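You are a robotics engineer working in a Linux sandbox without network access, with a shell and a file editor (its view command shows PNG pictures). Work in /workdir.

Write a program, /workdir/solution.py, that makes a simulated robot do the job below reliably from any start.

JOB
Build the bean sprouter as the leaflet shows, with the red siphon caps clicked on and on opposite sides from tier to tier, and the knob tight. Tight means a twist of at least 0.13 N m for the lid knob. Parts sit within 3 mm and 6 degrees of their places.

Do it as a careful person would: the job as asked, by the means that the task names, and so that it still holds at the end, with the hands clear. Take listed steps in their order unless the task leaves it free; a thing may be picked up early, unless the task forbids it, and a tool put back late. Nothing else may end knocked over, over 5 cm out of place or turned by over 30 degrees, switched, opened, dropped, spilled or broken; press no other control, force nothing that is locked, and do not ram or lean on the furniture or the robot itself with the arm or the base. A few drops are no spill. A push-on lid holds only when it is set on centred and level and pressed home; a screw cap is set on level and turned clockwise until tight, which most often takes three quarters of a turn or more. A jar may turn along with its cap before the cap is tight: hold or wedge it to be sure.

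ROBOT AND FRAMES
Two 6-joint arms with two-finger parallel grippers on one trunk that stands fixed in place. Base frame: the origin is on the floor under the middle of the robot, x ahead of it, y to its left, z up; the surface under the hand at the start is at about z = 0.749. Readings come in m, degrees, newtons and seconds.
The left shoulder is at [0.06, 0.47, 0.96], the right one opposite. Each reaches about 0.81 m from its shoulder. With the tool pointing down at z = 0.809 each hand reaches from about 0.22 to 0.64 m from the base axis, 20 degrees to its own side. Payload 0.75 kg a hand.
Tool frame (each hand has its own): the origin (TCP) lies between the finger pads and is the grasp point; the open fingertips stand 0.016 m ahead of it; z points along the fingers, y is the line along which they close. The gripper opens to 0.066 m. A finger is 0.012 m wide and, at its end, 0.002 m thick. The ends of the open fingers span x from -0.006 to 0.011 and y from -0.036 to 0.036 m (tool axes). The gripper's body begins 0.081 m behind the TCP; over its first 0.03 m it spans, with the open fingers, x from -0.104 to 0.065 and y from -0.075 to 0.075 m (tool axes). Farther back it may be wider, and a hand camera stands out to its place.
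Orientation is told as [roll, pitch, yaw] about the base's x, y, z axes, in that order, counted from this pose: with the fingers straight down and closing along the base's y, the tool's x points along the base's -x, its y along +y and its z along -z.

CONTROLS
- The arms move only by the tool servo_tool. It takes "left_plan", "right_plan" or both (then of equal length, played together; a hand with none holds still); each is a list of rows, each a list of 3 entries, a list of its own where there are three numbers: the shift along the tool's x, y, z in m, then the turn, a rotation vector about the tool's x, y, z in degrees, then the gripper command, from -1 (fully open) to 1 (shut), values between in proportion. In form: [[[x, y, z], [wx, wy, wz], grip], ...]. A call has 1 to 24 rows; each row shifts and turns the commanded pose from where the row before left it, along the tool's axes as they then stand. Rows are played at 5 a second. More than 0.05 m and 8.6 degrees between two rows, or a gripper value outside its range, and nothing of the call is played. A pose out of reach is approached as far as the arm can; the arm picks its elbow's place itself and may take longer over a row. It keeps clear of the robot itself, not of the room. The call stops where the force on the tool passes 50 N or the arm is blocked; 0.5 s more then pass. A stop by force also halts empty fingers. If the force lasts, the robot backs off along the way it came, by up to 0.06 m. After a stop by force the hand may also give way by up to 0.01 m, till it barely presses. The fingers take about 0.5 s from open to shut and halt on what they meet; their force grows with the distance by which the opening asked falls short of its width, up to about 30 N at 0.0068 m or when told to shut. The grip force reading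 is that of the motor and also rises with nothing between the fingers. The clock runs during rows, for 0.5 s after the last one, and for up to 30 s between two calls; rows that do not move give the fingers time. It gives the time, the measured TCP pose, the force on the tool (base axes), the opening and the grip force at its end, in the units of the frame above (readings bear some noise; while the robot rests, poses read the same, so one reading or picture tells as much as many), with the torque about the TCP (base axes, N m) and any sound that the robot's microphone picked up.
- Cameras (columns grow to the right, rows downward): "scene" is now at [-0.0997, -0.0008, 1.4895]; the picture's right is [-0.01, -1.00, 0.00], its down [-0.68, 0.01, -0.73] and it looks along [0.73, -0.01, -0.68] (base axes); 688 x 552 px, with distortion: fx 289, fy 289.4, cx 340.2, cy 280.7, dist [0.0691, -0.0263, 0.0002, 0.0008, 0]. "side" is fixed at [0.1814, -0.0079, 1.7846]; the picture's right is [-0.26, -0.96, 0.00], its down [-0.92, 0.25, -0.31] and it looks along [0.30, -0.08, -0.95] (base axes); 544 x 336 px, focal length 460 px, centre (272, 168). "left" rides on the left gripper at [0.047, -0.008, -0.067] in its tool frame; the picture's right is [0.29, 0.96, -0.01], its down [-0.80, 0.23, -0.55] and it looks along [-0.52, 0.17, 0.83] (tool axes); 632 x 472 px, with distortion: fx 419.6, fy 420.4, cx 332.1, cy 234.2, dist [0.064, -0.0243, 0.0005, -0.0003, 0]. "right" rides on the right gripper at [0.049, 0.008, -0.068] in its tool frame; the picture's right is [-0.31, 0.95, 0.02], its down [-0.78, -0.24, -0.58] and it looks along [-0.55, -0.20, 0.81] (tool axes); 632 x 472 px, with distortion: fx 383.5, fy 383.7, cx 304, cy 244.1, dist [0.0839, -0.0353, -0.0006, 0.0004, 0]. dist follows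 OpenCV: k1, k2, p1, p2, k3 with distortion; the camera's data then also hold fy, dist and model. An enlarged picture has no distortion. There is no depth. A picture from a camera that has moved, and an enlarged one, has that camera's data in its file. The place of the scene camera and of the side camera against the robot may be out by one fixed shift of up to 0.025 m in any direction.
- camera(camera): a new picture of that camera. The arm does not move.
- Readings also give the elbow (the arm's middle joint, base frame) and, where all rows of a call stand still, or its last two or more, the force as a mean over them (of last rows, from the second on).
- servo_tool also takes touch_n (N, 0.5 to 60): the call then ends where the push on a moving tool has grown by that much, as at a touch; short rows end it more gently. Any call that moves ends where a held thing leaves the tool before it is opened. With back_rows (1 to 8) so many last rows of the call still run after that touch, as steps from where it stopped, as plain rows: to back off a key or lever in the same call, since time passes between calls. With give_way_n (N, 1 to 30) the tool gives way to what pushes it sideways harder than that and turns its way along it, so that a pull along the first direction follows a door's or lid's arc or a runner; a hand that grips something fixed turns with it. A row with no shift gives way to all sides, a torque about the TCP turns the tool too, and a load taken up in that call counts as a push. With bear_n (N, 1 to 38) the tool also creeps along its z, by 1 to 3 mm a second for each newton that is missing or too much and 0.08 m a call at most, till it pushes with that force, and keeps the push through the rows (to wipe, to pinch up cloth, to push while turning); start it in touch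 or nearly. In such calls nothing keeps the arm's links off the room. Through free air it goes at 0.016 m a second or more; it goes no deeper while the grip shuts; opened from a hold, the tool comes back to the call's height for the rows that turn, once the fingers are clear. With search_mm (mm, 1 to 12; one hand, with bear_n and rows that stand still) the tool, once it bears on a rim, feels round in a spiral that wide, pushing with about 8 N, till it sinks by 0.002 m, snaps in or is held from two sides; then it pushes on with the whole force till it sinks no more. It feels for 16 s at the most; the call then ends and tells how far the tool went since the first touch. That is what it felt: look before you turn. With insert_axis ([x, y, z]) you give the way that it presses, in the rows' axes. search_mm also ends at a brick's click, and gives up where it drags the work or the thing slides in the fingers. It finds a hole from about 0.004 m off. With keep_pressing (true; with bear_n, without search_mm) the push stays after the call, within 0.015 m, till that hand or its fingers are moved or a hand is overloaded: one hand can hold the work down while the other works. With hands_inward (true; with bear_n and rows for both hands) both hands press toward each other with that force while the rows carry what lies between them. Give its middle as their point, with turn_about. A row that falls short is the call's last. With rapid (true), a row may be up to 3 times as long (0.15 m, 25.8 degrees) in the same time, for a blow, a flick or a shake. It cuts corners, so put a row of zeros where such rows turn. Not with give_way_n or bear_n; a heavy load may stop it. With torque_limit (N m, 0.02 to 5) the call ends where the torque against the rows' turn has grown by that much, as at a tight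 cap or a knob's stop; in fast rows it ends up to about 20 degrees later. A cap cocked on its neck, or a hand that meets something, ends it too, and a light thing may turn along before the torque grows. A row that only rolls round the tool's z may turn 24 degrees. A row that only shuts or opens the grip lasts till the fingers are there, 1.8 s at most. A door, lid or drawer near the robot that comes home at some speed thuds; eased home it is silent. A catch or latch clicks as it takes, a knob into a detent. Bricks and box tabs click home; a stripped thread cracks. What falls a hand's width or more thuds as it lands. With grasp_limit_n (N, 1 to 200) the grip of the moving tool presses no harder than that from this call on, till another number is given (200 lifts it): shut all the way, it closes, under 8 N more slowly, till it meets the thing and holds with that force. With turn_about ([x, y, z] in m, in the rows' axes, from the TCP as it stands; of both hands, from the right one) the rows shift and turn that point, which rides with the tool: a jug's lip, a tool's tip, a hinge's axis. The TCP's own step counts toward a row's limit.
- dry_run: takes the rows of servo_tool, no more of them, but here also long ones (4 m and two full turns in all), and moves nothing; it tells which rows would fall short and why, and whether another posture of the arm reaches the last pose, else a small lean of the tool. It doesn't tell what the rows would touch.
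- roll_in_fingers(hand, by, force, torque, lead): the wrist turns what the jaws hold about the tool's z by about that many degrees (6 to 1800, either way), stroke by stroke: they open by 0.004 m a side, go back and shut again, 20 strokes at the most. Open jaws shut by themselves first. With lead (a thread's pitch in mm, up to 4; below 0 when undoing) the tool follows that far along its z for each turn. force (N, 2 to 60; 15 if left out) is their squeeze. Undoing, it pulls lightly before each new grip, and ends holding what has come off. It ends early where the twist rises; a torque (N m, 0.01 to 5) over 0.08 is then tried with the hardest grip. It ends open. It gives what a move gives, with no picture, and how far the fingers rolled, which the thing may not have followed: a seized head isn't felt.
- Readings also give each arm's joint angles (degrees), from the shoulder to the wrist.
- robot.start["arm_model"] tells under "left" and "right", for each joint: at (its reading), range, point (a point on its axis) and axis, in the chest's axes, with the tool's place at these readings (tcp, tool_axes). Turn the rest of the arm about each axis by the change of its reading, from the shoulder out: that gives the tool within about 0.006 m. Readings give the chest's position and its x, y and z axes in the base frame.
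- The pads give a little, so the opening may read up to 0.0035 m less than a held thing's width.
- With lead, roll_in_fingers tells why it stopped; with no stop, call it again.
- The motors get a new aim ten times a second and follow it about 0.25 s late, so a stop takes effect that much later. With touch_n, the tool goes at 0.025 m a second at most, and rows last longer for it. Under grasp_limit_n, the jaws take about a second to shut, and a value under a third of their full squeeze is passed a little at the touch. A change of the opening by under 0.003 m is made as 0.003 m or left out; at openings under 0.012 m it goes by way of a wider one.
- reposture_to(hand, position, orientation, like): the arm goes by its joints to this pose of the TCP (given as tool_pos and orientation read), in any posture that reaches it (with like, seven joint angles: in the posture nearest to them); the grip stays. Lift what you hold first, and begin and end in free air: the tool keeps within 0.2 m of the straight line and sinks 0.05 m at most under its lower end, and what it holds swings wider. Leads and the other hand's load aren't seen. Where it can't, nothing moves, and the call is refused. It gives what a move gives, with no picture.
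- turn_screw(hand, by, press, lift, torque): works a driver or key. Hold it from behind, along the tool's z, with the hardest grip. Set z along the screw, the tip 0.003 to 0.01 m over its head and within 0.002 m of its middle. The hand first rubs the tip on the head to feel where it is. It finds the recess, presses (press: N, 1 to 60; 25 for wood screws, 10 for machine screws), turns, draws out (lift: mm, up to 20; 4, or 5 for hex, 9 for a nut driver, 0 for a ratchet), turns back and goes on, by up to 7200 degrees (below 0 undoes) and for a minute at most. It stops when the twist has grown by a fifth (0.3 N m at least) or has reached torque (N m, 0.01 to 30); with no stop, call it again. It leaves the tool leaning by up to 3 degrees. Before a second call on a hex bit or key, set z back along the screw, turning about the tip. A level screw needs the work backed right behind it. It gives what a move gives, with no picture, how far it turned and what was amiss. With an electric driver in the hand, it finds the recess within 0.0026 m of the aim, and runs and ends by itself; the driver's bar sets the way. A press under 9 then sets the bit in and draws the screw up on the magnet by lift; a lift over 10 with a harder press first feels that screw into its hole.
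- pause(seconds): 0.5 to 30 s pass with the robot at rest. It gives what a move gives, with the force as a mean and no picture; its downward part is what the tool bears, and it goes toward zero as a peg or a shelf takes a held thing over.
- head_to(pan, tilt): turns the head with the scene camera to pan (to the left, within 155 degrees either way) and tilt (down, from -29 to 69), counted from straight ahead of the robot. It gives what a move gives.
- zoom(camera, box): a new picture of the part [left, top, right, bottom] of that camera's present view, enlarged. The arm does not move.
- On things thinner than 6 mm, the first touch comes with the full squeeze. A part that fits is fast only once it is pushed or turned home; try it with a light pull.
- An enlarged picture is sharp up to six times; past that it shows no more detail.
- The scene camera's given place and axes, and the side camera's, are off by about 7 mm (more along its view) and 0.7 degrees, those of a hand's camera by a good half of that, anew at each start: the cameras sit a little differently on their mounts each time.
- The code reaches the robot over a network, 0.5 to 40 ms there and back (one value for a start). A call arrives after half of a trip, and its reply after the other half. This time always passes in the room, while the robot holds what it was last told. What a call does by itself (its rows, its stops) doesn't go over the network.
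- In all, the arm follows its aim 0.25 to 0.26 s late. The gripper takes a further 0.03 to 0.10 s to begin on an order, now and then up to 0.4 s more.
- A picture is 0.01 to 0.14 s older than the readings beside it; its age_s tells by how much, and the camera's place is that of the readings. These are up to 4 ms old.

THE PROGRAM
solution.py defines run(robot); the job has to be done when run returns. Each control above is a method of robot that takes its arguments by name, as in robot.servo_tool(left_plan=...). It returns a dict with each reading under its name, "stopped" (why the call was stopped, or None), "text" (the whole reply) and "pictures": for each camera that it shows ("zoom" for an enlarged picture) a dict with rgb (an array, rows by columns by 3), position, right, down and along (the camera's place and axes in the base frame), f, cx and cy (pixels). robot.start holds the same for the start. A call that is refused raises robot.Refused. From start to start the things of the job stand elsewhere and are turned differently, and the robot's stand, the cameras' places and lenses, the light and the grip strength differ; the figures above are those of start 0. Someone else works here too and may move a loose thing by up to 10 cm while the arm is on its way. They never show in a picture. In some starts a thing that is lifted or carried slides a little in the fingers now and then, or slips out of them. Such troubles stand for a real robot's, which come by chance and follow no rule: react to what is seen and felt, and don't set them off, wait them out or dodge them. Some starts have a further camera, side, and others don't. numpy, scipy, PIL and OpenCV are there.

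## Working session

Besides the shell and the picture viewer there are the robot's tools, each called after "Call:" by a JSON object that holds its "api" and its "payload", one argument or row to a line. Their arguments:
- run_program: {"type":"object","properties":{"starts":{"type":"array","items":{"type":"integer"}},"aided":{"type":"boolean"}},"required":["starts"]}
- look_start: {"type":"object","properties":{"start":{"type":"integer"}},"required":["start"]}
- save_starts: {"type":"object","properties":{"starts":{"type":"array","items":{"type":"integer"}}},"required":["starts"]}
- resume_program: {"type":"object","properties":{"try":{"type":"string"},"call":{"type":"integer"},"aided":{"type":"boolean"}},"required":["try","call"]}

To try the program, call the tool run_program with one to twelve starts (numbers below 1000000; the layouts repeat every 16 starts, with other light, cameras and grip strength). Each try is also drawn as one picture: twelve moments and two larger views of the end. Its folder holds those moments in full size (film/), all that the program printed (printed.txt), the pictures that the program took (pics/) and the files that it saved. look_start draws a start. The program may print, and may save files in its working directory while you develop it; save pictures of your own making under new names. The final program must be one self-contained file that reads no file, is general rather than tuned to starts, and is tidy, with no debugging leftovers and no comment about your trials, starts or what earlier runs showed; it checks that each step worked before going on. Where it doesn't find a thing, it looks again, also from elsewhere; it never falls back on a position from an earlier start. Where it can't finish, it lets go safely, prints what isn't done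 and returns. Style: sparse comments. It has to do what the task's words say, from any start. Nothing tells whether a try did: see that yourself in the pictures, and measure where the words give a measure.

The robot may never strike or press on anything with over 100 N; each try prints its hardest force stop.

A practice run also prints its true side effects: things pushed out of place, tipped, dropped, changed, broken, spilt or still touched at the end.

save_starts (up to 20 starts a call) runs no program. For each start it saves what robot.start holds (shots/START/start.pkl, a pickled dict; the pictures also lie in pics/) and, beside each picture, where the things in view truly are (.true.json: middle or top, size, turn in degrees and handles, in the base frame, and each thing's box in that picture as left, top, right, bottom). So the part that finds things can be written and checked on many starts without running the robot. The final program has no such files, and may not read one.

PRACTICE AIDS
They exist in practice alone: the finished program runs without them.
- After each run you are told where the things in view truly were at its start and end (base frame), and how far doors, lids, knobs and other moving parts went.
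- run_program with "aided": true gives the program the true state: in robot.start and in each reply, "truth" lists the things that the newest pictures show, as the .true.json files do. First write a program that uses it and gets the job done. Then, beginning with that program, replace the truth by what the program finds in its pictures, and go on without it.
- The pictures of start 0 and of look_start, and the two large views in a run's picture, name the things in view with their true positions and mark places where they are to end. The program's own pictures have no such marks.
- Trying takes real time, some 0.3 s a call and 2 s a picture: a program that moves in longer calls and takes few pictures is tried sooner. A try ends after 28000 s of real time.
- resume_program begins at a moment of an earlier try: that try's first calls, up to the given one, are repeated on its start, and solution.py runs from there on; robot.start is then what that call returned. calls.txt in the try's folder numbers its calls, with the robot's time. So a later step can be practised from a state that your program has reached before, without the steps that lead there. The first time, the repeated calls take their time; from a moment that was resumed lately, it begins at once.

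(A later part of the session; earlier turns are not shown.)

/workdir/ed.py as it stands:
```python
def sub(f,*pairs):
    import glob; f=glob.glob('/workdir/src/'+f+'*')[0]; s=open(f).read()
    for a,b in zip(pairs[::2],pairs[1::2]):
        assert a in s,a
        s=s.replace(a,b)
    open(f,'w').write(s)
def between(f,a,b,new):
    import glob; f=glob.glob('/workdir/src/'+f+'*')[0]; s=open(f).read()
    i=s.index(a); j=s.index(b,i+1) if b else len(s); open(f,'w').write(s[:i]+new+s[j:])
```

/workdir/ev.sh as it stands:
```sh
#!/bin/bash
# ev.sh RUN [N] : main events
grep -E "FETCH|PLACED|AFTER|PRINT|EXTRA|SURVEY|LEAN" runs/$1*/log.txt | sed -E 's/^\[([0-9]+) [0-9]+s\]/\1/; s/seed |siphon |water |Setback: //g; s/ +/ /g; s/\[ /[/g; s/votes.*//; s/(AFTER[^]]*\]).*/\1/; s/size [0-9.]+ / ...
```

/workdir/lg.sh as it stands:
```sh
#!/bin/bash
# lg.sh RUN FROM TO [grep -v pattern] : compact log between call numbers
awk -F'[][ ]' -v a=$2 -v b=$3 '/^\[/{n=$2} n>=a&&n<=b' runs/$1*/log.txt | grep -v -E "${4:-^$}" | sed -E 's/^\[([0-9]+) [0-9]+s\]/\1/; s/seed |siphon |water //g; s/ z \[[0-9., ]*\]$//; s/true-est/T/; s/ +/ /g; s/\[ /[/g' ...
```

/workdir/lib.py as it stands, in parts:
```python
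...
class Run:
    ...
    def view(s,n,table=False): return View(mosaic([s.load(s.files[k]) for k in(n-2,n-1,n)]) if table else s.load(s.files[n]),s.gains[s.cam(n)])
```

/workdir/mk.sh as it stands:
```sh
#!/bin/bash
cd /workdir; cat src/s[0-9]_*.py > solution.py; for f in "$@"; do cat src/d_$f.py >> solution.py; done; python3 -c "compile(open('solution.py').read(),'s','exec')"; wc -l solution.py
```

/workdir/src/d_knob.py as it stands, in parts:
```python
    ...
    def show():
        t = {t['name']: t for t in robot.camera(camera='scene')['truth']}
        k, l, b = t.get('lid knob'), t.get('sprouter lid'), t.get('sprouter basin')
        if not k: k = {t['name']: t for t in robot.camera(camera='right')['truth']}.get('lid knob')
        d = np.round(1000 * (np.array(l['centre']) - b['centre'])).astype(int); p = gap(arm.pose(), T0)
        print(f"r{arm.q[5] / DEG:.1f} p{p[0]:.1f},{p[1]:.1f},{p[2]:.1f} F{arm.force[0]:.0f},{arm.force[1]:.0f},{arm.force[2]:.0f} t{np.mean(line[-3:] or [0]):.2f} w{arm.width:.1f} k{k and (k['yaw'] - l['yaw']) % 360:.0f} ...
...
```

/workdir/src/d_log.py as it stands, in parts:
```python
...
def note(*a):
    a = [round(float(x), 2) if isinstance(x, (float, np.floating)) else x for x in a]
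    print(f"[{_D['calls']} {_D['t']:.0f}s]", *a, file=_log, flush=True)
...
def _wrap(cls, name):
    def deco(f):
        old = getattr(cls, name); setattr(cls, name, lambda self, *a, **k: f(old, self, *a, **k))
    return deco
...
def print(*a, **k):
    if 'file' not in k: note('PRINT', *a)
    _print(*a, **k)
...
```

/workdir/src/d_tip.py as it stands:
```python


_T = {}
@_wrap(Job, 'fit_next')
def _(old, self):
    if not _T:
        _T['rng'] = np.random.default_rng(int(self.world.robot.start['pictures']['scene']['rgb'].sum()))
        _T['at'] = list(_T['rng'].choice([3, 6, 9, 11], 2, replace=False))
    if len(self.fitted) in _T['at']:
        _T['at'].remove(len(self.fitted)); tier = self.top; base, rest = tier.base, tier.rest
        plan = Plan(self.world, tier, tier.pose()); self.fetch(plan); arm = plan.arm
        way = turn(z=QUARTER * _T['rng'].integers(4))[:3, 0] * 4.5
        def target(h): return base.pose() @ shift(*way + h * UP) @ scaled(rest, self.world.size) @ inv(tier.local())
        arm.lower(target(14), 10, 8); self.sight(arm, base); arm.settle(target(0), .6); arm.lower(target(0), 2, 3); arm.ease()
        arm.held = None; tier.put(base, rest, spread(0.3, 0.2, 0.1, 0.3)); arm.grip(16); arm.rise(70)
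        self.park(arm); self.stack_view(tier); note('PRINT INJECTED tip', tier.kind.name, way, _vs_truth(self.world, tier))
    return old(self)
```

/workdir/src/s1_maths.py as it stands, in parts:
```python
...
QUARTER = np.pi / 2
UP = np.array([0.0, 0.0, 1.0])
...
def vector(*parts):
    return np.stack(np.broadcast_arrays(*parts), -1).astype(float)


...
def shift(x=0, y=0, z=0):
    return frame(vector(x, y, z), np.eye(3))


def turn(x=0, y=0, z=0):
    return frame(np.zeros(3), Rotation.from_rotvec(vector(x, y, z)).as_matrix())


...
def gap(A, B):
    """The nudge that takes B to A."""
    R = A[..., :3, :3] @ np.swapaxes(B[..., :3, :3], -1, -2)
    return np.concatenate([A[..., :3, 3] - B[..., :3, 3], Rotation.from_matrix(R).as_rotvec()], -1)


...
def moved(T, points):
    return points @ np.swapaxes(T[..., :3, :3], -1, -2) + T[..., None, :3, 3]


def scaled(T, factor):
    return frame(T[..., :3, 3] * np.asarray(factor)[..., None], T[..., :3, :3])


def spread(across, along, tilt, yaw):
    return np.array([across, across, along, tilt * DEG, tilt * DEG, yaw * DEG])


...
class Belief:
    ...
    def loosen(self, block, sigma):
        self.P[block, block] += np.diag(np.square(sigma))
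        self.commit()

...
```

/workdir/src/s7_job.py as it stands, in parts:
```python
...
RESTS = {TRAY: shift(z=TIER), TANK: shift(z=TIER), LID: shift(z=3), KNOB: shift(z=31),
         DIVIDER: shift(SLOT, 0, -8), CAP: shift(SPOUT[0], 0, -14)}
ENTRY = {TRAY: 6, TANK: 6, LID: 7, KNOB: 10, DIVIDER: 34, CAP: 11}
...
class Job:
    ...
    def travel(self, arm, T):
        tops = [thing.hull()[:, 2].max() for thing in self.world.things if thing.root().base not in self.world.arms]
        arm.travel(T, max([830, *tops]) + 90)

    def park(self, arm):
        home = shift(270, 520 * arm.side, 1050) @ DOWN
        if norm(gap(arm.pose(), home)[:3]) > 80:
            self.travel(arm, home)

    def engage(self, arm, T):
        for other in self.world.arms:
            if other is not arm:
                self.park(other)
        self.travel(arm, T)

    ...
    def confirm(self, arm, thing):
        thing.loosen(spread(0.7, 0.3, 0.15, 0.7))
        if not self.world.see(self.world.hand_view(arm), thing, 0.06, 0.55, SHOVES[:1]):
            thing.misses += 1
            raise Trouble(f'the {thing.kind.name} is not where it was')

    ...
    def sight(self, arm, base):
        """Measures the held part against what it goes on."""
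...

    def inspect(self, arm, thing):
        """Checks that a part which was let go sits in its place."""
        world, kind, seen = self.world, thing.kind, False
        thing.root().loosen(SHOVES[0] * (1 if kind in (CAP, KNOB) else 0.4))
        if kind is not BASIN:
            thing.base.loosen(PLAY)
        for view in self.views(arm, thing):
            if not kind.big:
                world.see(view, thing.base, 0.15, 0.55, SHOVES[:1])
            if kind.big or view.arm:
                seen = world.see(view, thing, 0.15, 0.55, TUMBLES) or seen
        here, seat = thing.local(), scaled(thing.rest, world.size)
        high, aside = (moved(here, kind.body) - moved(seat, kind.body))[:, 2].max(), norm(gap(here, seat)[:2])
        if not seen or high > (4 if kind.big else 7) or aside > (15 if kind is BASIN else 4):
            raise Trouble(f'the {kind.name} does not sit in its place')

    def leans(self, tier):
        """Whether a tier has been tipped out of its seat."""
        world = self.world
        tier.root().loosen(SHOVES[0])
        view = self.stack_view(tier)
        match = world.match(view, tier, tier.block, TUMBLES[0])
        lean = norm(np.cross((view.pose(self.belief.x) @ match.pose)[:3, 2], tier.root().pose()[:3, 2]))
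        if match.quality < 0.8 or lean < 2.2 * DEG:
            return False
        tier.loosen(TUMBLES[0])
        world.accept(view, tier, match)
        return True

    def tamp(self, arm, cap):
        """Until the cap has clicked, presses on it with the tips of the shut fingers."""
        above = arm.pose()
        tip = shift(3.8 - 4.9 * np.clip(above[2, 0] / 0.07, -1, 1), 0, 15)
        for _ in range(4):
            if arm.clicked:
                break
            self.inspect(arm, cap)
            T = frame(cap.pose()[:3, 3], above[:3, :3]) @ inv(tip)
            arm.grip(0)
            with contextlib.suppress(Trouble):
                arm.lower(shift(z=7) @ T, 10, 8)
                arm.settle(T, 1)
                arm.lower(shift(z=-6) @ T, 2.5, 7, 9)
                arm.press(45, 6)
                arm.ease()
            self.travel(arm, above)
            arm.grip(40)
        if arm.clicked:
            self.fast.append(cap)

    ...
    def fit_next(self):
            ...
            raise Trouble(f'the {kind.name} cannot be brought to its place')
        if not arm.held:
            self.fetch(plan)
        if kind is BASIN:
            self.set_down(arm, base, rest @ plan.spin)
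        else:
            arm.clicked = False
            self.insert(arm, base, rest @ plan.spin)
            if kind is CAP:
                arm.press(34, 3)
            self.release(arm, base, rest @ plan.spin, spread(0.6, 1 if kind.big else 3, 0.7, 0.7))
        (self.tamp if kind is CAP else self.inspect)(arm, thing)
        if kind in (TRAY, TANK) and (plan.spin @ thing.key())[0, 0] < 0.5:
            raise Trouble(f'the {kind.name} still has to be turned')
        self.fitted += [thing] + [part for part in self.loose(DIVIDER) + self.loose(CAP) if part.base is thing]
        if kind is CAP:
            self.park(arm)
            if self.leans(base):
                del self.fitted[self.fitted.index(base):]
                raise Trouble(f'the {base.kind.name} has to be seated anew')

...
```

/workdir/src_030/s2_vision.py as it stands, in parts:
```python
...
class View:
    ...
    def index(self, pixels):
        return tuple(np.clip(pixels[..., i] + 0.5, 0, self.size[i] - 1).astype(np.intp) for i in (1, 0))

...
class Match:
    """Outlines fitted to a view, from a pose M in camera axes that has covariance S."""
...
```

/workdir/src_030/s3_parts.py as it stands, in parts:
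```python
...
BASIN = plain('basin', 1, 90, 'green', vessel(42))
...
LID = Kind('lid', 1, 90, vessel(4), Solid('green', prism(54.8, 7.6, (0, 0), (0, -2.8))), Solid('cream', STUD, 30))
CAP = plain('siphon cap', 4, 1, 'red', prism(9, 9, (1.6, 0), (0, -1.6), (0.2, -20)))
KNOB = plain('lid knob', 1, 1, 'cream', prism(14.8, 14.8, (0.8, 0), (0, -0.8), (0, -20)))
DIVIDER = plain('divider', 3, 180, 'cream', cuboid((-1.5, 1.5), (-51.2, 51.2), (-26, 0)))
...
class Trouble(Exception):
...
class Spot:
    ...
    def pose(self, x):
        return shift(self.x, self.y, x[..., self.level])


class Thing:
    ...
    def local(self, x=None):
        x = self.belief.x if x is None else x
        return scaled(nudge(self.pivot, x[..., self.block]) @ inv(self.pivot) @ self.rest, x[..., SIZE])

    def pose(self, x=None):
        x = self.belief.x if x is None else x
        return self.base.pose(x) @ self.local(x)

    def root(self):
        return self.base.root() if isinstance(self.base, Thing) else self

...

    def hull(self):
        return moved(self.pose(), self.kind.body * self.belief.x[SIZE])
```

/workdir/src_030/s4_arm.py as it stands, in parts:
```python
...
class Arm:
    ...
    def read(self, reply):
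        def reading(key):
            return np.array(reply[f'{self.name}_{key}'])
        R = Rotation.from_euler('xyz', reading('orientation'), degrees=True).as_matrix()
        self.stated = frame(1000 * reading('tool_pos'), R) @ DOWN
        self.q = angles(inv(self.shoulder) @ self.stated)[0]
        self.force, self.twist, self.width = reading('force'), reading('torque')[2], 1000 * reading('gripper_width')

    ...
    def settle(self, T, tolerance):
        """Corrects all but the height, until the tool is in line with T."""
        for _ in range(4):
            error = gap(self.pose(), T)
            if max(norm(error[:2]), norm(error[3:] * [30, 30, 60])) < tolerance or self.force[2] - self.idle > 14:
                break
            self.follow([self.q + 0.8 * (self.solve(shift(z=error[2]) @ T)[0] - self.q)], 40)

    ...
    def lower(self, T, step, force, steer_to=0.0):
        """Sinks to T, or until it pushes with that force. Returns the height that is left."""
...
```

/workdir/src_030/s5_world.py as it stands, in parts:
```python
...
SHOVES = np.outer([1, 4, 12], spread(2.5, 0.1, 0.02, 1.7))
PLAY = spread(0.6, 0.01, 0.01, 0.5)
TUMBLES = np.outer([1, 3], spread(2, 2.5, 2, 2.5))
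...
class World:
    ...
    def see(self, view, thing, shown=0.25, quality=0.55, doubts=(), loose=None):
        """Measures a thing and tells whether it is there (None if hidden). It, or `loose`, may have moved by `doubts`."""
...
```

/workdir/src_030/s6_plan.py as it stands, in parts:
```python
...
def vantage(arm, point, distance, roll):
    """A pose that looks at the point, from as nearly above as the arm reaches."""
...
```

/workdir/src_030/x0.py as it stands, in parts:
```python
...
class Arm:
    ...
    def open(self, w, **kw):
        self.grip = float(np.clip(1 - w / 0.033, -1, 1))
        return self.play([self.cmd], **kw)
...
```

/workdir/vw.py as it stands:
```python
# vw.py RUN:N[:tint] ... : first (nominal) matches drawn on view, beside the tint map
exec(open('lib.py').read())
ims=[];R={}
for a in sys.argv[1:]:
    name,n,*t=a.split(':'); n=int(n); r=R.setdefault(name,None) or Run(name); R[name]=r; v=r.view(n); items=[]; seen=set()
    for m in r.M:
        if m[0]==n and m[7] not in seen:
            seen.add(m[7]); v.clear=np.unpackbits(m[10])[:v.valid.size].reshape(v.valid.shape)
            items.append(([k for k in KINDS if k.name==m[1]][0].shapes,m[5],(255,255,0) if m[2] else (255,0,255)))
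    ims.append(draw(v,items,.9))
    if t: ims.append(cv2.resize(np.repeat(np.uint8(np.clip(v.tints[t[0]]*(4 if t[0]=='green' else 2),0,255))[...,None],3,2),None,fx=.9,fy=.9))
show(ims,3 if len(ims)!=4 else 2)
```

```bash
cd /workdir; ./ev.sh 037_start89 | grep -i "divider" | head -14; n=$(grep "does not sit" runs/037_start89/log.txt | head -1 | sed -E 's/^\[([0-9]+).*/\1/'); W=150 ./lg.sh 037_start89 $((n-1)) $((n+17)) SURVEY; python3 vw.py 037_start89:$n:cream 037_start89:$((n-1)):cream;  for s in 95 90 60 57 53; do grep TWIST runs/037_start$s/log.txt | tr ' ' '\n' | tail -32 | awk 'NR%6==1 || NR>28' | tr '\n' ' '; grep SQUARED runs/037_start$s/log.txt | cut -c12-120; done
```

```text
89 FETCH divider [513.9 -371.1 796.8] right cost 0.9 [0. -12.4 3.3] lean 0.0 
128 PLACED divider [0.6 1.1 0.9 0.2 -0.3 -0.1] slip [0.1 0.1 -0.5 0.6 0.4 -0.0]
133 AFTER divider [-0.7 0.1 -1.4 0.8 -6.1 -0.1]
217 FETCH divider [543.7 -305.4 797.3] right cost 1.0 [0. 12.4 3.3] lean 0.0 
259 PLACED divider [-0.0 0.8 0.7 0.2 0.2 -0.0] slip [0.0 -0.0 -1.3 0.1 -0.2 -0.1]
264 AFTER divider [-0.3 0.1 -0.6 0.1 0.3 0.0]
343 FETCH divider [550.7 -401.8 797.2] right cost 1.1 [0. 12.4 3.3] lean 0.0 
384 PLACED divider [-0.0 1.0 0.5 0.0 -0.3 0.1] slip [-0.2 -0.2 -0.5 -0.3 -0.1 -0.0]
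389 AFTER divider [0. 0. 0. 0. 0. 0.]
389 PRINT the divider does not sit in its place
395 FETCH divider [363.4 -68.2 895.4] right cost 1.3 [0. 12.4 3.3] lean 0.0 
401 PRINT the divider is not where it was
407 FETCH divider [364.0 -68.0 893.5] right cost 1.3 [0. 12.4 3.3] lean 0.0 
413 PRINT the divider is not where it was
388 v388 scene basin q1.00 s0.34 z0.2 [0.21 0.04 -0.05 0. -0. -0.02] T [2.3 -0.8 3. ] yaw -0.9 tilt 0/0.0
388 v388 scene tray q1.00 s0.88 z1.4 [0.9 -0.2 -0.06 -0. -0. -0.11] T [2.3 -0.9 1. ] yaw -0.4 tilt 0/0.1
389 v389 right tray q1.00 s0.50 z0.7 [0.19 -0.06 -0.05 -0.02 -0.04 0.01] T [3.2 -1.1 1.1] yaw -0.3 tilt 0/0.1
389 v389 right divider q0.53 s0.55 z1.8 [-0.65 -0.61 2.15 -0.14 0.51 0.3 ] T [3.6 -0.8 1. ] yaw -0.3 tilt 0/0.1
389 v389 right divider q0.69 s0.55 z1.4 [-0.96 -1.01 0.01 0.31 2.54 0.35] T [3.6 -0.8 1. ] yaw -0.3 tilt 0/0.1
389 v389 right divider q0.71 s0.55 z0.5 [-0.91 -1.08 0. 0.51 2.34 0.45] T [3.6 -0.8 1. ] yaw -0.3 tilt 0/0.1
389 AFTER divider [0. 0. 0. 0. 0. 0.] 
389 PRINT Setback: the divider does not sit in its place
395 FETCH divider [363.4 -68.22 895.45] size 0.9637 right cost 1.38 [0. 12.42 3.33] lean 0.0 votes [0. 0. 0. 0.]
397 v397 right divider q0.65 s1.00 z2.2 [-2. -0.83 -2.72 -0.13 1.31 0.21] T [3.6 -0.8 1.1] yaw -0.3 tilt 0/0.1
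397 v397 right divider q0.64 s1.00 z2.0 [-2.03 -0.95 -2.86 -0.08 1.27 0.2 ] T [3.6 -0.8 1.1] yaw -0.3 tilt 0/0.1
400 lower (0.1,-0.5,18.1|0.4|2N2) (-0.3,-0.4,4.9|0.3|2N2) (-0.1,-0.3,-0.9|0.2|2N1)
401 v401 right divider q0.50 s0.44 z0.6 [-0.09 -0.41 -0.13 -0.04 0.11 0.28] T [2.9 -1. 2.9] yaw -0.5 tilt 0/0.7
401 v401 right divider q0.48 s0.44 z0.3 [-0.07 -0.45 -0.17 -0.1 0.09 0.35] T [2.9 -1. 2.9] yaw -0.5 tilt 0/0.7
401 PRINT Setback: the divider is not where it was
55/9N/0.17/63.1/26.9 59/10N/0.18/63.1/26.9 63/15N/0.17/62.8/26.9 68/10N/0.01/61.8/26.5 74/11N/0.18/61.3/26.1 77/11N/0.26/60.9/26.1 77/9N/0.26/60.9/26.1 77/4N/0.00/61.0/26.1 77/-0N/0.01/61.0/60.1o SQUARED (1.1,0.9,-0.0|0.1|0N9) [  -0.32    0.95 -139.67   -0.15   -0.3   -87.5 ] twist -0.02
-67/9N/0.05/66.0/27.2 28/10N/0.02/65.7/27.2 125/3N/0.06/65.4/27.2 -150/3N/-0.02/8.1/60.2o -115/8N/0.20/65.4/27.2 -114/10N/0.33/65.4/27.2 -114/10N/0.32/65.4/27.2 -113/3N/0.01/65.5/27.2 -114/2N/0.00/65.6/60.0o SQUARED  [   0.45    0.   -143.61   -0.26   -0.28  -87.25] twist 0.01
-96/14N/0.16/72.4/28.5 -92/10N/0.15/72.4/28.5 -87/11N/0.18/72.4/28.5 -84/10N/0.24/72.3/28.5 -78/12N/0.18/72.3/27.9 -75/11N/0.29/72.0/27.9 -75/8N/0.31/72.0/27.9 -75/6N/0.05/72.1/27.9 -75/-1N/-0.01/72.2/59.8o SQUARED  [   0.93    0.79 -150.5     0.02   -0.21    3.32] twist 0.05
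157/2N/-0.03/67.8/27.5 -147/3N/0.07/70.5/27.5 -51/3N/0.02/70.4/27.5 -2/12N/0.24/70.0/27.5 2/14N/0.24/69.9/27.5 4/17N/0.35/69.9/27.5 5/5N/0.31/70.0/27.5 5/8N/0.05/69.9/27.5 5/1N/0.01/67.8/59.7o SQUARED  [  -0.81    0.22 -143.66   -0.07   -0.1     4.17] twist 0.05
-110/8N/0.16/83.3/30.7 -105/13N/0.23/82.7/30.7 -101/10N/0.21/82.6/30.7 -96/7N/0.18/82.5/30.4 -88/9N/0.22/81.7/29.9 -86/11N/0.30/81.6/29.9 -86/9N/0.29/81.6/29.9 -86/1N/0.07/82.3/29.9 -86/2N/0.02/84.6/59.8o SQUARED (1.2,0.8,2.3|0.3|-0N8) (1.0,1.1,2.4|0.4|-0N4) (0.7,1.2,2.4|0.4|2N2) [  -1.58    0.66 -158.95   -0.01 
```

View /workdir/pics/m.png

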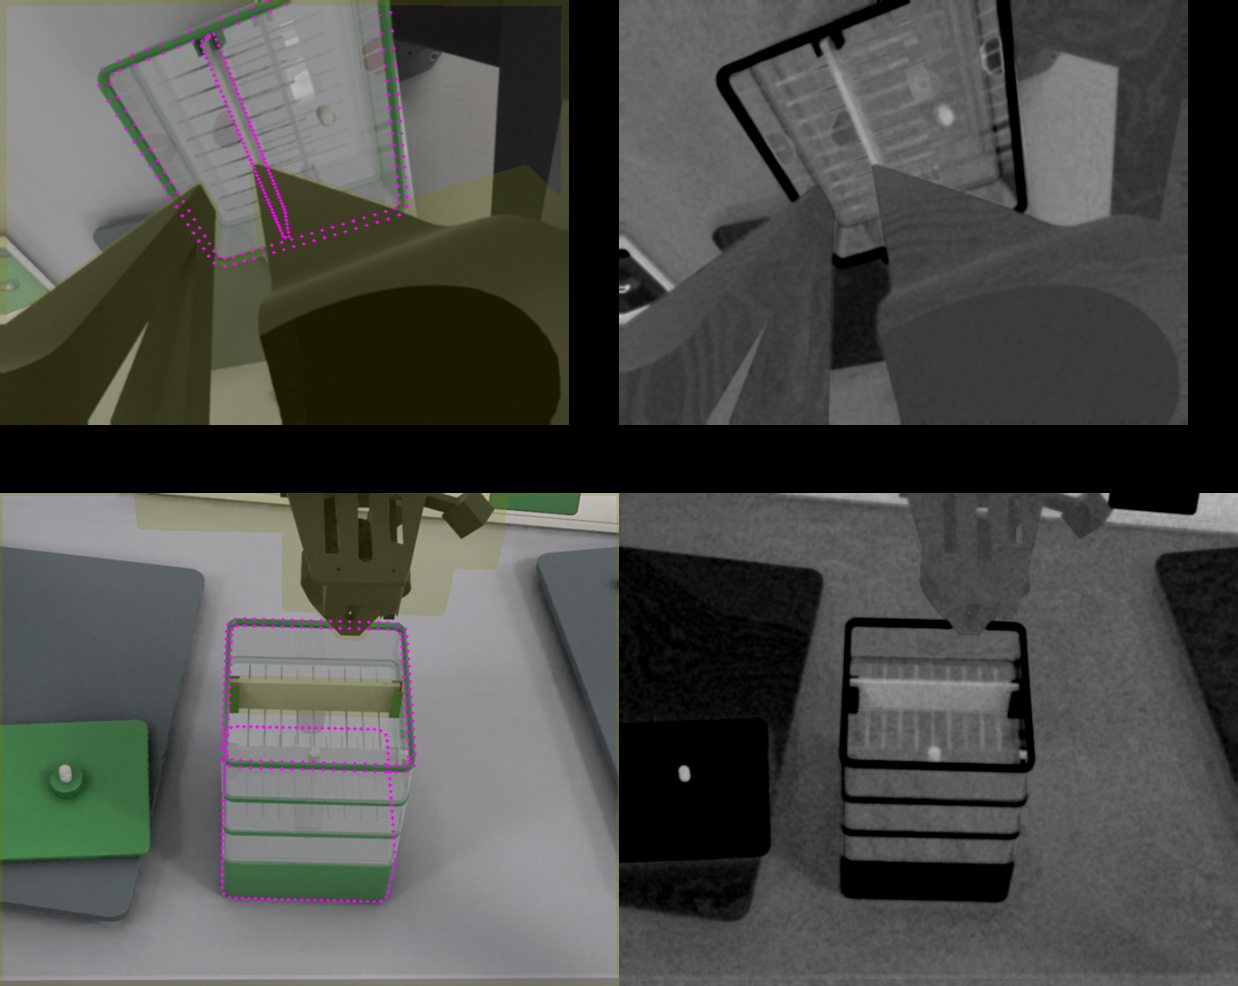

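```bash
cd /workdir && cat > u2.py <<'E'
# quality of the seated-divider match in scene / hand views, present vs absent
exec(open('lib.py').read())
import re, multiprocessing
def one(name):
    r=Run(name); out=[]
    for kind,n in [(k,int(n)) for n,k in re.findall(r'\[(\d+) \d+s\] AFTER (divider|seed tray)',open(r.dir+'/log.txt').read())]:
        row=[kind=='divider']
        for k in (n-1,n):
            ms=[m for m in r.M if m[0]==k and m[1]=='seed tray']
            if not ms: row+=[np.nan]*3; continue
            v=r.view(k); m=ms[0]; ds=[x for x in r.M if x[0]==k and x[1]=='divider']
            if ds or kind!='divider': v.clear=np.unpackbits((ds or ms)[0][10])[:v.valid.size].reshape(v.valid.shape)
            M0=m[5]@RESTS[DIVIDER]; R=np.kron(np.eye(2),M0[:3,:3]); S=R@np.diag(spread(0.7,3,0.7,0.7)**2)@R.T
            b=max((Match(v,DIVIDER.shapes,M0,S,s) for s in range(2)),key=lambda m:m.quality); d=gap(inv(M0)@b.pose,np.eye(4))
            row+=[b.quality,d[0],d[2]]
        out.append(row+[int(name[:3]),r.st,n])
    return out
names=[d[5:-8] for d in sorted(glob.glob('runs/0[23]*/log.txt')) if '/020' not in d and os.path.exists(d[:-7]+'matches.pkl')]
with multiprocessing.Pool(4) as p: o=np.array(sum(p.map(one,names),[]),float)
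pickle.dump(o,open('u2.pkl','wb'))
for there in (1,0):
    a=o[o[:,0]==there]; print('present' if there else 'absent',len(a))
    for nm,c in (('scene q',1),('scene dx',2),('scene dz',3),('hand q',4),('hand dx',5),('hand dz',6)): print(' ',nm,np.nanpercentile(a[:,c],[0,2,10,50,90,98,100]))
    print('  max q',np.nanpercentile(np.fmax(a[:,1],a[:,4]),[0,2,10,50,90,98,100]))
E
python3 u2.py
```

```text
present 110
  scene q [0.46 0.54 0.64 0.79 0.89 0.93 0.93]
  scene dx [-1.5  -1.43 -1.23 -0.79 -0.17  0.12  1.96]
  scene dz [-5.4  -4.9  -4.48 -2.7   1.42  2.08  4.69]
  hand q [0.47 0.55 0.64 0.84 0.94 0.98 1.  ]
  hand dx [-1.78 -1.34 -1.15 -0.66 -0.34 -0.15  2.37]
  hand dz [-4.7  -4.24 -2.45 -0.37  1.5   3.02  4.48]
  max q [0.55 0.64 0.71 0.87 0.94 0.98 1.  ]
absent 115
  scene q [0.   0.   0.   0.29 0.37 0.58 0.92]
  scene dx [-1.58 -1.25 -1.1  -0.85 -0.    0.59  0.66]
  scene dz [-6.95 -4.73 -4.22 -2.55  2.07 13.25 19.56]
  hand q [0.   0.   0.   0.   0.16 0.19 0.44]
  hand dx [-1.21 -1.19 -0.91 -0.26  0.12  0.31  0.77]
  hand dz [-4.93 -3.41 -2.33  0.    4.27  5.8  14.47]
  max q [0.   0.   0.   0.29 0.37 0.58 0.92]
```

```bash
cd /workdir && python3 - <<'E'
exec(open('ed.py').read())
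between('s7','    def inspect(self, arm, thing):','    def leans(self, tier):','''    def sits(self, arm, thing):
        world, kind, seen = self.world, thing.kind, False
        thing.root().loosen(SHOVES[0] * (1 if kind in (CAP, KNOB) else 0.4))
        if kind is not BASIN:
            thing.base.loosen(PLAY)
        views = list(self.views(arm, thing))
        if not kind.big:
            for view in views:
                world.see(view, thing.base, 0.15, 0.55, SHOVES[:1])
            views.reverse()
        for view in views:
            if kind.big or not seen:
                seen = world.see(view, thing, 0.15, thing.least_quality(), TUMBLES) or seen
        here, seat = thing.local(), scaled(thing.rest, world.size)
        high, aside = (moved(here, kind.body) - moved(seat, kind.body))[:, 2].max(), norm(gap(here, seat)[:2])
        return seen and high < (4 if kind.big else 7) and aside < (15 if kind is BASIN else 4)

    def inspect(self, arm, thing):
        """Checks that a part which was let go sits in its place; in doubt, from another side too."""
        if not self.sits(arm, thing):
            here, arm.opening = arm.pose(), 66
            self.travel(arm, vantage(arm, thing.pose()[:3, 3], 80, 45))
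            thing.loosen(TUMBLES[0])
            if not self.sits(arm, thing):
                raise Trouble(f'the {thing.kind.name} does not sit in its place')
            self.travel(arm, here)

''')
sub('s7',"thing, 0.06, 0.55, SHOVES[:1]):","thing, 0.06, thing.least_quality(), SHOVES[:1]):",
"""        if kind is CAP:
            self.park(arm)
            if self.leans(base):
                del self.fitted[self.fitted.index(base):]
                raise Trouble(f'the {base.kind.name} has to be seated anew')
""","""        if kind in (CAP, LID):
            self.park(arm)
            self.check_top()
""",
'''    def tamp(self, arm, cap):
''','''    def check_top(self):
        """A tier that leans is due again, together with the parts in it."""
        tier = self.top
        if self.leans(tier):
            del self.fitted[self.fitted.index(tier):]
            raise Trouble(f'the {tier.kind.name} has to be seated anew')

    def tamp(self, arm, cap):
''')
sub('s3','''    def hull(self):
''','''    def least_quality(self):
        """How much of its outline has to show. A divider's foot fades into the floor of a tray."""
        return 0.4 if self.kind is DIVIDER and isinstance(self.base, Thing) else 0.55

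    def hull(self):
''')
E
cat > src/d_miss.py <<'E'


_M = {}
def _rng(job):
    if not _M:
        _M['rng'] = r = np.random.default_rng(int(job.world.robot.start['pictures']['scene']['rgb'].sum()))
        _M['off'] = [int(r.choice([2, 5, 8])), int(r.choice([1, 4, 7, 10])), 12]; _M['alarm'] = [int(x) for x in r.choice([0, 1, 2, 5, 7, 8, 10, 13], 4, replace=False)]
    return _M['rng']
@_wrap(Job, 'sits')
def _(old, self, arm, thing):
    _rng(self); r = old(self, arm, thing); n = len(self.fitted)
    note('LEAN sits', thing.kind.name, r, self.belief.x[thing.block] / spread(1, 1, 1, 1))
    if r and n in _M['alarm']: _M['alarm'].remove(n); note('PRINT INJECTED alarm'); return False
    return r
@_wrap(Job, 'insert')
def _(old, self, arm, base, rest):
    rng = _rng(self); n = len(self.fitted); thing = arm.held
    if n not in _M['off']: return old(self, arm, base, rest)
    _M['off'].remove(n)
    way = turn(z=QUARTER * rng.integers(4))[:3, 0] * 4.5 if thing.kind.big else vector(8.5 * rng.choice([-1, 1]), 0, 0)
    def target(h): return base.pose() @ shift(*way + h * UP) @ scaled(rest, self.world.size) @ inv(thing.local())
    e = ENTRY[thing.kind]; self.engage(arm, target(e + 35)); self.sight(arm, base)
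    arm.lower(target(e + 8), 10, 8); self.sight(arm, base); arm.settle(target(0), .6); left = arm.lower(target(-2), 2.5, 3, 10)
    note('PRINT INJECTED aside', thing.kind.name, way, left)
E
./mk.sh log miss
```

```text
1582 solution.py
```

Call:
{"api": "run_program", "payload": {
  "starts": [89,92,84,99,70,65],
  "aided": true
}}

```text
start 89: the program ran to its end; ended at 854 s after 837 calls; force stops 0; side effects: none; picture: runs/038_start89/film.png
truly, at the start (base frame, m): sprouter basin middle [0.469, -0.155, 0.777], turned -163.0 degrees; seed tray middle [0.515, 0.222, 0.795], turned 166.0 degrees; seed divider middle [0.543, -0.307, 0.787], turned 112.0 degrees; seed tray middle [0.387, 0.234, 0.795], turned -112.0 degrees; seed divider middle [0.513, -0.372, 0.787], turned 123.0 degrees; seed tray middle [0.515, 0.082, 0.795], turned -56.0 degrees; seed divider middle [0.55, -0.404, 0.787], turned 112.0 degrees; water tank middle [0.38, -0.457, 0.794], turned -129.0 degrees; sprouter lid middle [0.371, 0.085, 0.79], turned 93.0 degrees; siphon cap middle [0.335, -0.311, 0.784], turned -55.0 degrees; siphon cap middle [0.369, -0.357, 0.784], turned -11.0 degrees; siphon cap middle [0.405, -0.309, 0.784], turned 82.0 degrees; siphon cap middle [0.4, -0.338, 0.784], turned -21.0 degrees; lid knob middle [0.521, -0.492, 0.784], turned 59.0 degrees; seed tray board middle [0.451, 0.163, 0.764], turned -99.0 degrees; fittings board middle [0.46, -0.404, 0.769], turned -83.0 degrees
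truly, at the end (base frame, m): sprouter basin middle [0.354, -0.069, 0.777], turned 179.0 degrees; seed tray middle [0.355, -0.069, 0.884], turned 178.0 degrees; seed divider middle [0.344, -0.067, 0.849], turned 178.0 degrees; seed tray middle [0.354, -0.069, 0.815], turned 179.0 degrees; seed divider middle [0.366, -0.068, 0.815], turned 178.0 degrees; seed tray middle [0.355, -0.069, 0.849], turned -2.0 degrees; seed divider middle [0.367, -0.068, 0.884], turned 178.0 degrees; water tank middle [0.355, -0.069, 0.918], turned -3.0 degrees; sprouter lid middle [0.355, -0.069, 0.948], turned 87.0 degrees; siphon cap middle [0.327, -0.068, 0.812], turned -20.0 degrees; siphon cap middle [0.381, -0.07, 0.915], turned 23.0 degrees; siphon cap middle [0.381, -0.069, 0.846], turned 162.0 degrees; siphon cap middle [0.328, -0.068, 0.881], turned -10.0 degrees; lid knob middle [0.355, -0.069, 0.962], turned -160.0 degrees; kitchen scale tare button middle [0.351, 0.463, 0.773], slid to -0.0 (shut 0.0, open 0.002); kitchen scale middle [0.437, 0.518, 0.763], turned -90.0 degrees
truly, parts that move: kitchen scale tare button slides from 0 (shut) to 2 (open) mm: -0 at the start, -0 to -0 on the way, -0 at the end
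Setback: the divider does not sit in its place
Setback: the water tank does not sit in its place
The sprouter is built.

start 92: the program ran to its end; ended at 855 s after 848 calls; force stops 0; side effects: none; picture: runs/038_start92/film.png
truly, at the start (base frame, m): sprouter basin middle [0.434, 0.033, 0.773], turned 30.0 degrees; seed tray middle [0.316, -0.364, 0.791], turned -82.0 degrees; seed divider middle [0.437, -0.237, 0.783], turned -58.0 degrees; seed tray middle [0.386, 0.322, 0.793], turned -171.0 degrees; seed divider middle [0.429, -0.288, 0.783], turned 123.0 degrees; seed tray middle [0.54, 0.355, 0.793], turned 81.0 degrees; seed divider middle [0.432, -0.349, 0.783], turned 90.0 degrees; water tank middle [0.53, 0.204, 0.793], turned -72.0 degrees; sprouter lid middle [0.401, 0.192, 0.788], turned 102.0 degrees; siphon cap middle [0.237, -0.228, 0.78], turned -32.0 degrees; siphon cap middle [0.258, -0.267, 0.78], turned 123.0 degrees; siphon cap middle [0.31, -0.229, 0.78], turned 138.0 degrees; siphon cap middle [0.356, -0.255, 0.78], turned -36.0 degrees; lid knob middle [0.433, -0.404, 0.78], turned -10.0 degrees; fittings board middle [0.378, -0.317, 0.764], turned -85.0 degrees; seed tray board middle [0.465, 0.269, 0.761], turned -87.0 degrees
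truly, at the end (base frame, m): sprouter basin middle [0.296, -0.025, 0.773], turned -1.0 degrees; seed tray middle [0.295, -0.025, 0.848], turned -93.0 degrees; seed divider middle [0.296, -0.013, 0.848], turned -93.0 degrees; seed tray middle [0.296, -0.025, 0.812], turned 88.0 degrees; seed divider middle [0.294, -0.036, 0.883], turned 86.0 degrees; seed tray middle [0.295, -0.025, 0.883], turned 86.0 degrees; seed divider middle [0.295, -0.037, 0.812], turned 88.0 degrees; water tank middle [0.295, -0.025, 0.919], turned -95.0 degrees; sprouter lid middle [0.295, -0.025, 0.949], turned 85.0 degrees; siphon cap middle [0.293, -0.052, 0.916], turned -35.0 degrees; siphon cap middle [0.297, 0.003, 0.809], turned 136.0 degrees; siphon cap middle [0.297, 0.003, 0.881], turned 149.0 degrees; siphon cap middle [0.294, -0.053, 0.845], turned -10.0 degrees; lid knob middle [0.295, -0.025, 0.964], turned 127.0 degrees; kitchen scale tare button middle [0.402, 0.589, 0.769], slid to -0.0 (shut 0.0, open 0.002); porridge oats box middle [0.535, -0.647, 0.866], turned -57.0 degrees
truly, parts that move: kitchen scale tare button slides from 0 (shut) to 2 (open) mm: -0 at the start, -0 to -0 on the way, -0 at the end
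Setback: the seed tray does not sit in its place
Setback: the divider does not sit in its place
Setback: the lid does not sit in its place
The sprouter is built.

start 84: the program ran to its end; ended at 947 s after 923 calls; force stops 0; side effects: none; picture: runs/038_start84/film.png
truly, at the start (base frame, m): sprouter basin middle [0.505, -0.048, 0.774], turned -168.0 degrees; seed tray middle [0.39, 0.106, 0.791], turned 87.0 degrees; seed divider middle [0.531, -0.341, 0.784], turned -67.0 degrees; seed tray middle [0.374, 0.268, 0.791], turned 18.0 degrees; seed divider middle [0.555, -0.391, 0.784], turned -48.0 degrees; seed tray middle [0.513, 0.293, 0.791], turned -87.0 degrees; seed divider middle [0.548, -0.457, 0.784], turned 95.0 degrees; water tank middle [0.529, 0.125, 0.791], turned 3.0 degrees; sprouter lid middle [0.413, -0.494, 0.787], turned 134.0 degrees; siphon cap middle [0.36, -0.342, 0.781], turned -126.0 degrees; siphon cap middle [0.336, -0.367, 0.781], turned -38.0 degrees; siphon cap middle [0.419, -0.304, 0.781], turned 131.0 degrees; siphon cap middle [0.418, -0.353, 0.781], turned -59.0 degrees; lid knob middle [0.521, -0.526, 0.781], turned 77.0 degrees; seed tray board middle [0.459, 0.201, 0.759], turned -84.0 degrees; fittings board middle [0.478, -0.427, 0.764], turned -86.0 degrees
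truly, at the end (base frame, m): sprouter basin middle [0.354, -0.067, 0.774], turned -94.0 degrees; seed tray middle [0.353, -0.068, 0.853], turned -95.0 degrees; seed divider middle [0.353, -0.08, 0.815], turned -94.0 degrees; seed tray middle [0.353, -0.068, 0.815], turned 86.0 degrees; seed divider middle [0.35, -0.08, 0.891], turned -95.0 degrees; seed tray middle [0.352, -0.068, 0.891], turned 85.0 degrees; seed divider middle [0.355, -0.055, 0.853], turned 85.0 degrees; water tank middle [0.352, -0.068, 0.929], turned -96.0 degrees; sprouter lid middle [0.352, -0.067, 0.961], turned 174.0 degrees; siphon cap middle [0.349, -0.097, 0.926], turned -106.0 degrees; siphon cap middle [0.355, -0.039, 0.888], turned 1.0 degrees; siphon cap middle [0.355, -0.038, 0.812], turned 158.0 degrees; siphon cap middle [0.35, -0.098, 0.85], turned -31.0 degrees; lid knob middle [0.352, -0.067, 0.977], turned -90.0 degrees; kitchen scale tare button middle [0.369, 0.493, 0.767], slid to -0.0 (shut 0.0, open 0.002); kitchen scale middle [0.455, 0.549, 0.757], turned -89.0 degrees
truly, parts that move: kitchen scale tare button slides from 0 (shut) to 2 (open) mm: -0 at the start, -0 to -0 on the way, -0 at the end
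Setback: the seed tray is not where it was
Setback: the seed tray does not sit in its place
Setback: the divider does not sit in its place
Setback: the lid does not sit in its place
The sprouter is built.

start 99: the program ran to its end; ended at 898 s after 864 calls; force stops 0; side effects: none; picture: runs/038_start99/film.png
truly, at the start (base frame, m): sprouter basin middle [0.507, -0.047, 0.764], turned -14.0 degrees; seed tray middle [0.531, 0.324, 0.782], turned 38.0 degrees; seed divider middle [0.514, -0.258, 0.773], turned 103.0 degrees; seed tray middle [0.377, 0.33, 0.782], turned 169.0 degrees; seed divider middle [0.503, -0.302, 0.773], turned 116.0 degrees; seed tray middle [0.499, 0.175, 0.782], turned 76.0 degrees; seed divider middle [0.493, -0.335, 0.773], turned 99.0 degrees; water tank middle [0.369, 0.197, 0.782], turned -9.0 degrees; sprouter lid middle [0.328, -0.394, 0.775], turned -86.0 degrees; siphon cap middle [0.346, -0.21, 0.77], turned -83.0 degrees; siphon cap middle [0.311, -0.289, 0.77], turned 73.0 degrees; siphon cap middle [0.384, -0.205, 0.77], turned -58.0 degrees; siphon cap middle [0.385, -0.256, 0.77], turned -119.0 degrees; lid knob middle [0.475, -0.433, 0.77], turned -171.0 degrees; seed tray board middle [0.447, 0.265, 0.751], turned -98.0 degrees; fittings board middle [0.425, -0.331, 0.755], turned -95.0 degrees
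truly, at the end (base frame, m): sprouter basin middle [0.316, -0.036, 0.764], turned -1.0 degrees; seed tray middle [0.316, -0.036, 0.835], turned -92.0 degrees; seed divider middle [0.316, -0.047, 0.801], turned 88.0 degrees; seed tray middle [0.316, -0.036, 0.801], turned 88.0 degrees; seed divider middle [0.317, -0.025, 0.835], turned 88.0 degrees; seed tray middle [0.316, -0.037, 0.87], turned 87.0 degrees; seed divider middle [0.315, -0.048, 0.87], turned 87.0 degrees; water tank middle [0.316, -0.037, 0.904], turned -93.0 degrees; sprouter lid middle [0.316, -0.037, 0.933], turned -4.0 degrees; siphon cap middle [0.314, -0.063, 0.901], turned -74.0 degrees; siphon cap middle [0.317, -0.009, 0.798], turned 98.0 degrees; siphon cap middle [0.317, -0.01, 0.867], turned -19.0 degrees; siphon cap middle [0.315, -0.063, 0.832], turned -96.0 degrees; lid knob middle [0.316, -0.037, 0.947], turned 64.0 degrees; kitchen scale tare button middle [0.37, 0.549, 0.76], slid to -0.0 (shut 0.0, open 0.002); kitchen scale middle [0.458, 0.601, 0.75], turned -92.0 degrees
truly, parts that move: kitchen scale tare button slides from 0 (shut) to 2 (open) mm: -0 at the start, -0 to -0 on the way, -0 at the end
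Setback: the left arm was stopped: stopped in row 8 (left hand): the held thing left the tool; the commanded pose is now the measured one
Setback: the seed tray does not sit in its place
Setback: the divider does not sit in its place
Setback: the lid does not sit in its place
The sprouter is built.

start 70: the program ran to its end; ended at 952 s after 945 calls; force stops 0; side effects: none; picture: runs/038_start70/film.png
truly, at the start (base frame, m): sprouter basin middle [0.547, 0.002, 0.779], turned 120.0 degrees; seed tray middle [0.309, 0.288, 0.796], turned 8.0 degrees; seed divider middle [0.546, -0.132, 0.789], turned -88.0 degrees; seed tray middle [0.303, 0.422, 0.796], turned -86.0 degrees; seed divider middle [0.559, -0.2, 0.789], turned -109.0 degrees; seed tray middle [0.408, -0.298, 0.797], turned -159.0 degrees; seed divider middle [0.554, -0.259, 0.789], turned -116.0 degrees; water tank middle [0.474, 0.45, 0.796], turned -90.0 degrees; sprouter lid middle [0.484, 0.286, 0.79], turned 28.0 degrees; siphon cap middle [0.364, -0.142, 0.786], turned -44.0 degrees; siphon cap middle [0.343, -0.2, 0.786], turned -141.0 degrees; siphon cap middle [0.403, -0.143, 0.786], turned 12.0 degrees; siphon cap middle [0.404, -0.184, 0.786], turned 83.0 degrees; lid knob middle [0.568, -0.326, 0.786], turned 157.0 degrees; fittings board middle [0.478, -0.245, 0.77], turned -76.0 degrees; seed tray board middle [0.408, 0.357, 0.765], turned -85.0 degrees
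truly, at the end (base frame, m): sprouter basin middle [0.333, -0.03, 0.779], turned 87.0 degrees; seed tray middle [0.332, -0.03, 0.818], turned 87.0 degrees; seed divider middle [0.33, -0.042, 0.889], turned -93.0 degrees; seed tray middle [0.331, -0.03, 0.853], turned -93.0 degrees; seed divider middle [0.333, -0.018, 0.853], turned -93.0 degrees; seed tray middle [0.331, -0.03, 0.889], turned 87.0 degrees; seed divider middle [0.331, -0.042, 0.817], turned -93.0 degrees; water tank middle [0.331, -0.03, 0.925], turned -94.0 degrees; sprouter lid middle [0.331, -0.029, 0.956], turned -4.0 degrees; siphon cap middle [0.329, -0.058, 0.923], turned 114.0 degrees; siphon cap middle [0.33, -0.058, 0.851], turned -132.0 degrees; siphon cap middle [0.333, -0.002, 0.887], turned -43.0 degrees; siphon cap middle [0.333, -0.002, 0.815], turned 100.0 degrees; lid knob middle [0.331, -0.029, 0.971], turned -89.0 degrees; kitchen scale tare button middle [0.298, 0.613, 0.774], slid to -0.0 (shut 0.0, open 0.002); kitchen scale middle [0.377, 0.677, 0.764], turned -84.0 degrees
truly, parts that move: kitchen scale tare button slides from 0 (shut) to 2 (open) mm: -0 at the start, -0 to -0 on the way, -0 at the end
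Setback: the seed tray does not sit in its place
Setback: the divider does not sit in its place
Setback: the water tank does not sit in its place
Setback: the lid does not sit in its place
The sprouter is built.

start 65: the program ran to its end; ended at 902 s after 873 calls; force stops 0; side effects: none; picture: runs/038_start65/film.png
truly, at the start (base frame, m): sprouter basin middle [0.448, -0.24, 0.77], turned 1.0 degrees; seed tray middle [0.418, 0.076, 0.789], turned -33.0 degrees; seed divider middle [0.512, -0.352, 0.779], turned -94.0 degrees; seed tray middle [0.43, 0.224, 0.789], turned -61.0 degrees; seed divider middle [0.527, -0.397, 0.779], turned 76.0 degrees; seed tray middle [0.596, 0.183, 0.789], turned -34.0 degrees; seed divider middle [0.509, -0.449, 0.779], turned 77.0 degrees; water tank middle [0.583, 0.03, 0.789], turned -104.0 degrees; sprouter lid middle [0.418, -0.5, 0.782], turned 159.0 degrees; siphon cap middle [0.324, -0.363, 0.777], turned -21.0 degrees; siphon cap middle [0.363, -0.391, 0.777], turned 33.0 degrees; siphon cap middle [0.387, -0.356, 0.777], turned 151.0 degrees; siphon cap middle [0.411, -0.393, 0.777], turned -73.0 degrees; lid knob middle [0.496, -0.532, 0.777], turned -26.0 degrees; fittings board middle [0.458, -0.45, 0.762], turned -84.0 degrees; seed tray board middle [0.511, 0.134, 0.759], turned -98.0 degrees
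truly, at the end (base frame, m): sprouter basin middle [0.361, -0.08, 0.77], turned -2.0 degrees; seed tray middle [0.361, -0.08, 0.807], turned 87.0 degrees; seed divider middle [0.361, -0.069, 0.84], turned -93.0 degrees; seed tray middle [0.361, -0.08, 0.874], turned 87.0 degrees; seed divider middle [0.361, -0.091, 0.807], turned 87.0 degrees; seed tray middle [0.361, -0.08, 0.84], turned -93.0 degrees; seed divider middle [0.361, -0.091, 0.874], turned 87.0 degrees; water tank middle [0.362, -0.08, 0.907], turned -94.0 degrees; sprouter lid middle [0.362, -0.08, 0.936], turned 175.0 degrees; siphon cap middle [0.363, -0.054, 0.871], turned 11.0 degrees; siphon cap middle [0.36, -0.107, 0.904], turned 73.0 degrees; siphon cap middle [0.36, -0.106, 0.837], turned -180.0 degrees; siphon cap middle [0.362, -0.054, 0.804], turned -33.0 degrees; lid knob middle [0.362, -0.08, 0.949], turned -136.0 degrees; kitchen scale tare button middle [0.437, 0.459, 0.767], slid to -0.0 (shut 0.0, open 0.002); fittings board middle [0.458, -0.45, 0.762], turned -84.0 degrees
truly, parts that move: kitchen scale tare button slides from 0 (shut) to 2 (open) mm: -0 at the start, -0 to -0 on the way, -0 at the end
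Setback: the basin is not where it was
Setback: the seed tray does not sit in its place
Setback: the divider does not sit in its place
Setback: the lid does not sit in its place
The sprouter is built.
```

```bash
cd /workdir; for s in 89 92 84 99 70 65; do echo == $s; grep -E "LEAN sits.*False|INJECTED aside|LEAN [a-z ]* True [0-9]" runs/038_start$s/log.txt | sed -E 's/^\[([0-9]+) [0-9]+s\]/\1/; s/seed |siphon |water |Setback: |LEAN sits|PRINT INJECTED//g; s/ +/ /g; s/([0-9]\.[0-9])[0-9]+/\1/g' | cut -c1-70 | tr '\n' ';'; echo; done
```

```text
== 89
257 aside divider [-8.5 0. 0. ] 3.1;265 divider False [-8.0 -0.2 -9.9 0.6 -1.0 -0.1];514 aside tank [-0. -4.5 0. ] 2.8;519 tank False [-0.3 -2.5 1.8 -3.5 0.1 0.3];522 tank False [ 0.1 -2.6 2.5 -3.4 0.1 0.2];649 aside lid [4.5 0. 0. ] 7.6;
== 92
342 aside tray [-0. -4.5 0. ] 7.2;350 tray False [-0.1 -2.0 2.4 -3.5 -0.0 -0.1];428 aside divider [8.5 0. 0. ] 3.6;433 divider False [ 8.8 -0.3 0.6 0.9 0.0 0.3 ];436 divider False [10.1 -0.4 -3.3 -0.4 1.0 0.0];632 aside lid [-0. -4.5 0. ] 8.0;637 lid False [ 0.7 -6.4 3.3 -3.9 -0.0 1.1];640 lid False [ 0.7 -7.0 4.0 -4.0 -0.0 1.1];
== 84
218 aside tray [4.5 0. 0. ] 7.8;223 tray False [ 1.6 -1.0 1.8 -0.1 -3.4 0.1];226 tray False [ 1.7 -0.5 2.5 -0.0 -3.5 0.1];442 aside divider [8.5 0. 0. ] 3.7;447 divider False [ 7.8 -0.0 -2.1 -0.4 -0.0 -0.4];450 divider False [10.4 -0.3 -5.5 0.4 -1.3 -0.1];655 aside lid [0. 4.5 0. ] 8.4;660 lid False [-0.3 3.7 4.0 3.3 -0.0 0.0];663 lid False [-0.2 3.9 3.9 3.3 -0.0 0.0];
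== 99
362 aside tray [0. 4.5 0. ] 6.3;370 tray False [ 0.0 1.4 2.5 3.2 -0.2 0.9];446 aside divider [-8.5 0. 0. ] 2.7;451 divider False [-8.7 0.1 2.0 0.5 0.4 -1.0];454 divider False [-8.8 -1.6 -0.7 1.9 -1.1 -0.4];643 aside lid [0. 4.5 0. ] 8.7;648 lid False [ 0.0 3.3 4.3 3.5 0.0 -0.6];651 lid False [ 0.0 3.3 4.2 3.5 0.0 -0.6];
== 70
97 tray False [ 0.7 -0.8 3.4 -3.2 -0.1 -0.3];100 tray False [ 0.7 -0.7 3.6 -3.1 -0.1 -0.3];186 aside divider [-8.5 0. 0. ] 3.4;191 divider False [-7.8 -0.8 1.7 -3.4 6.8 0.5];194 divider False [-6.7 -0.4 -4.3 -2.4 -0.1 -0.7];576 aside tank [-0. -4.5 0. ] 6.9;581 tank False [-0.2 -4.7 2.7 -3.3 0.2 -0.8 ];584 tank False [-0.2 -4.9 2.5 -3.4 0.2 -0.7];704 aside lid [-0. -4.5 0. ] 7.7;709 lid False [ 0.5 -5.8 2.8 -3.5 -0.0 1.2];712 lid False [ 0.5 -6.4 3.5 -3.6 0.0 1.1];
== 65
96 aside tray [0. 4.5 0. ] 8.3;101 tray False [ 0.5 1.4 3.4 3.2 -0.0 -0.4 ];104 tray False [ 0.4 1.4 3.7 3.4 -0.1 -0.4];323 aside divider [8.5 0. 0. ] 2.8;328 divider False [ 7.3 -0.1 1.1 -0.9 0.1 0.2];331 divider False [ 7.3 0.5 -0.9 0.0 -0.0 0.4 ];677 aside lid [0. 4.5 0. ] 6.0;682 lid False [-0.5 4.4 4.4 3.3 0.1 -0.2];685 lid False [-0.5 4.1 5. 3.3 0.0 -0.2];
```

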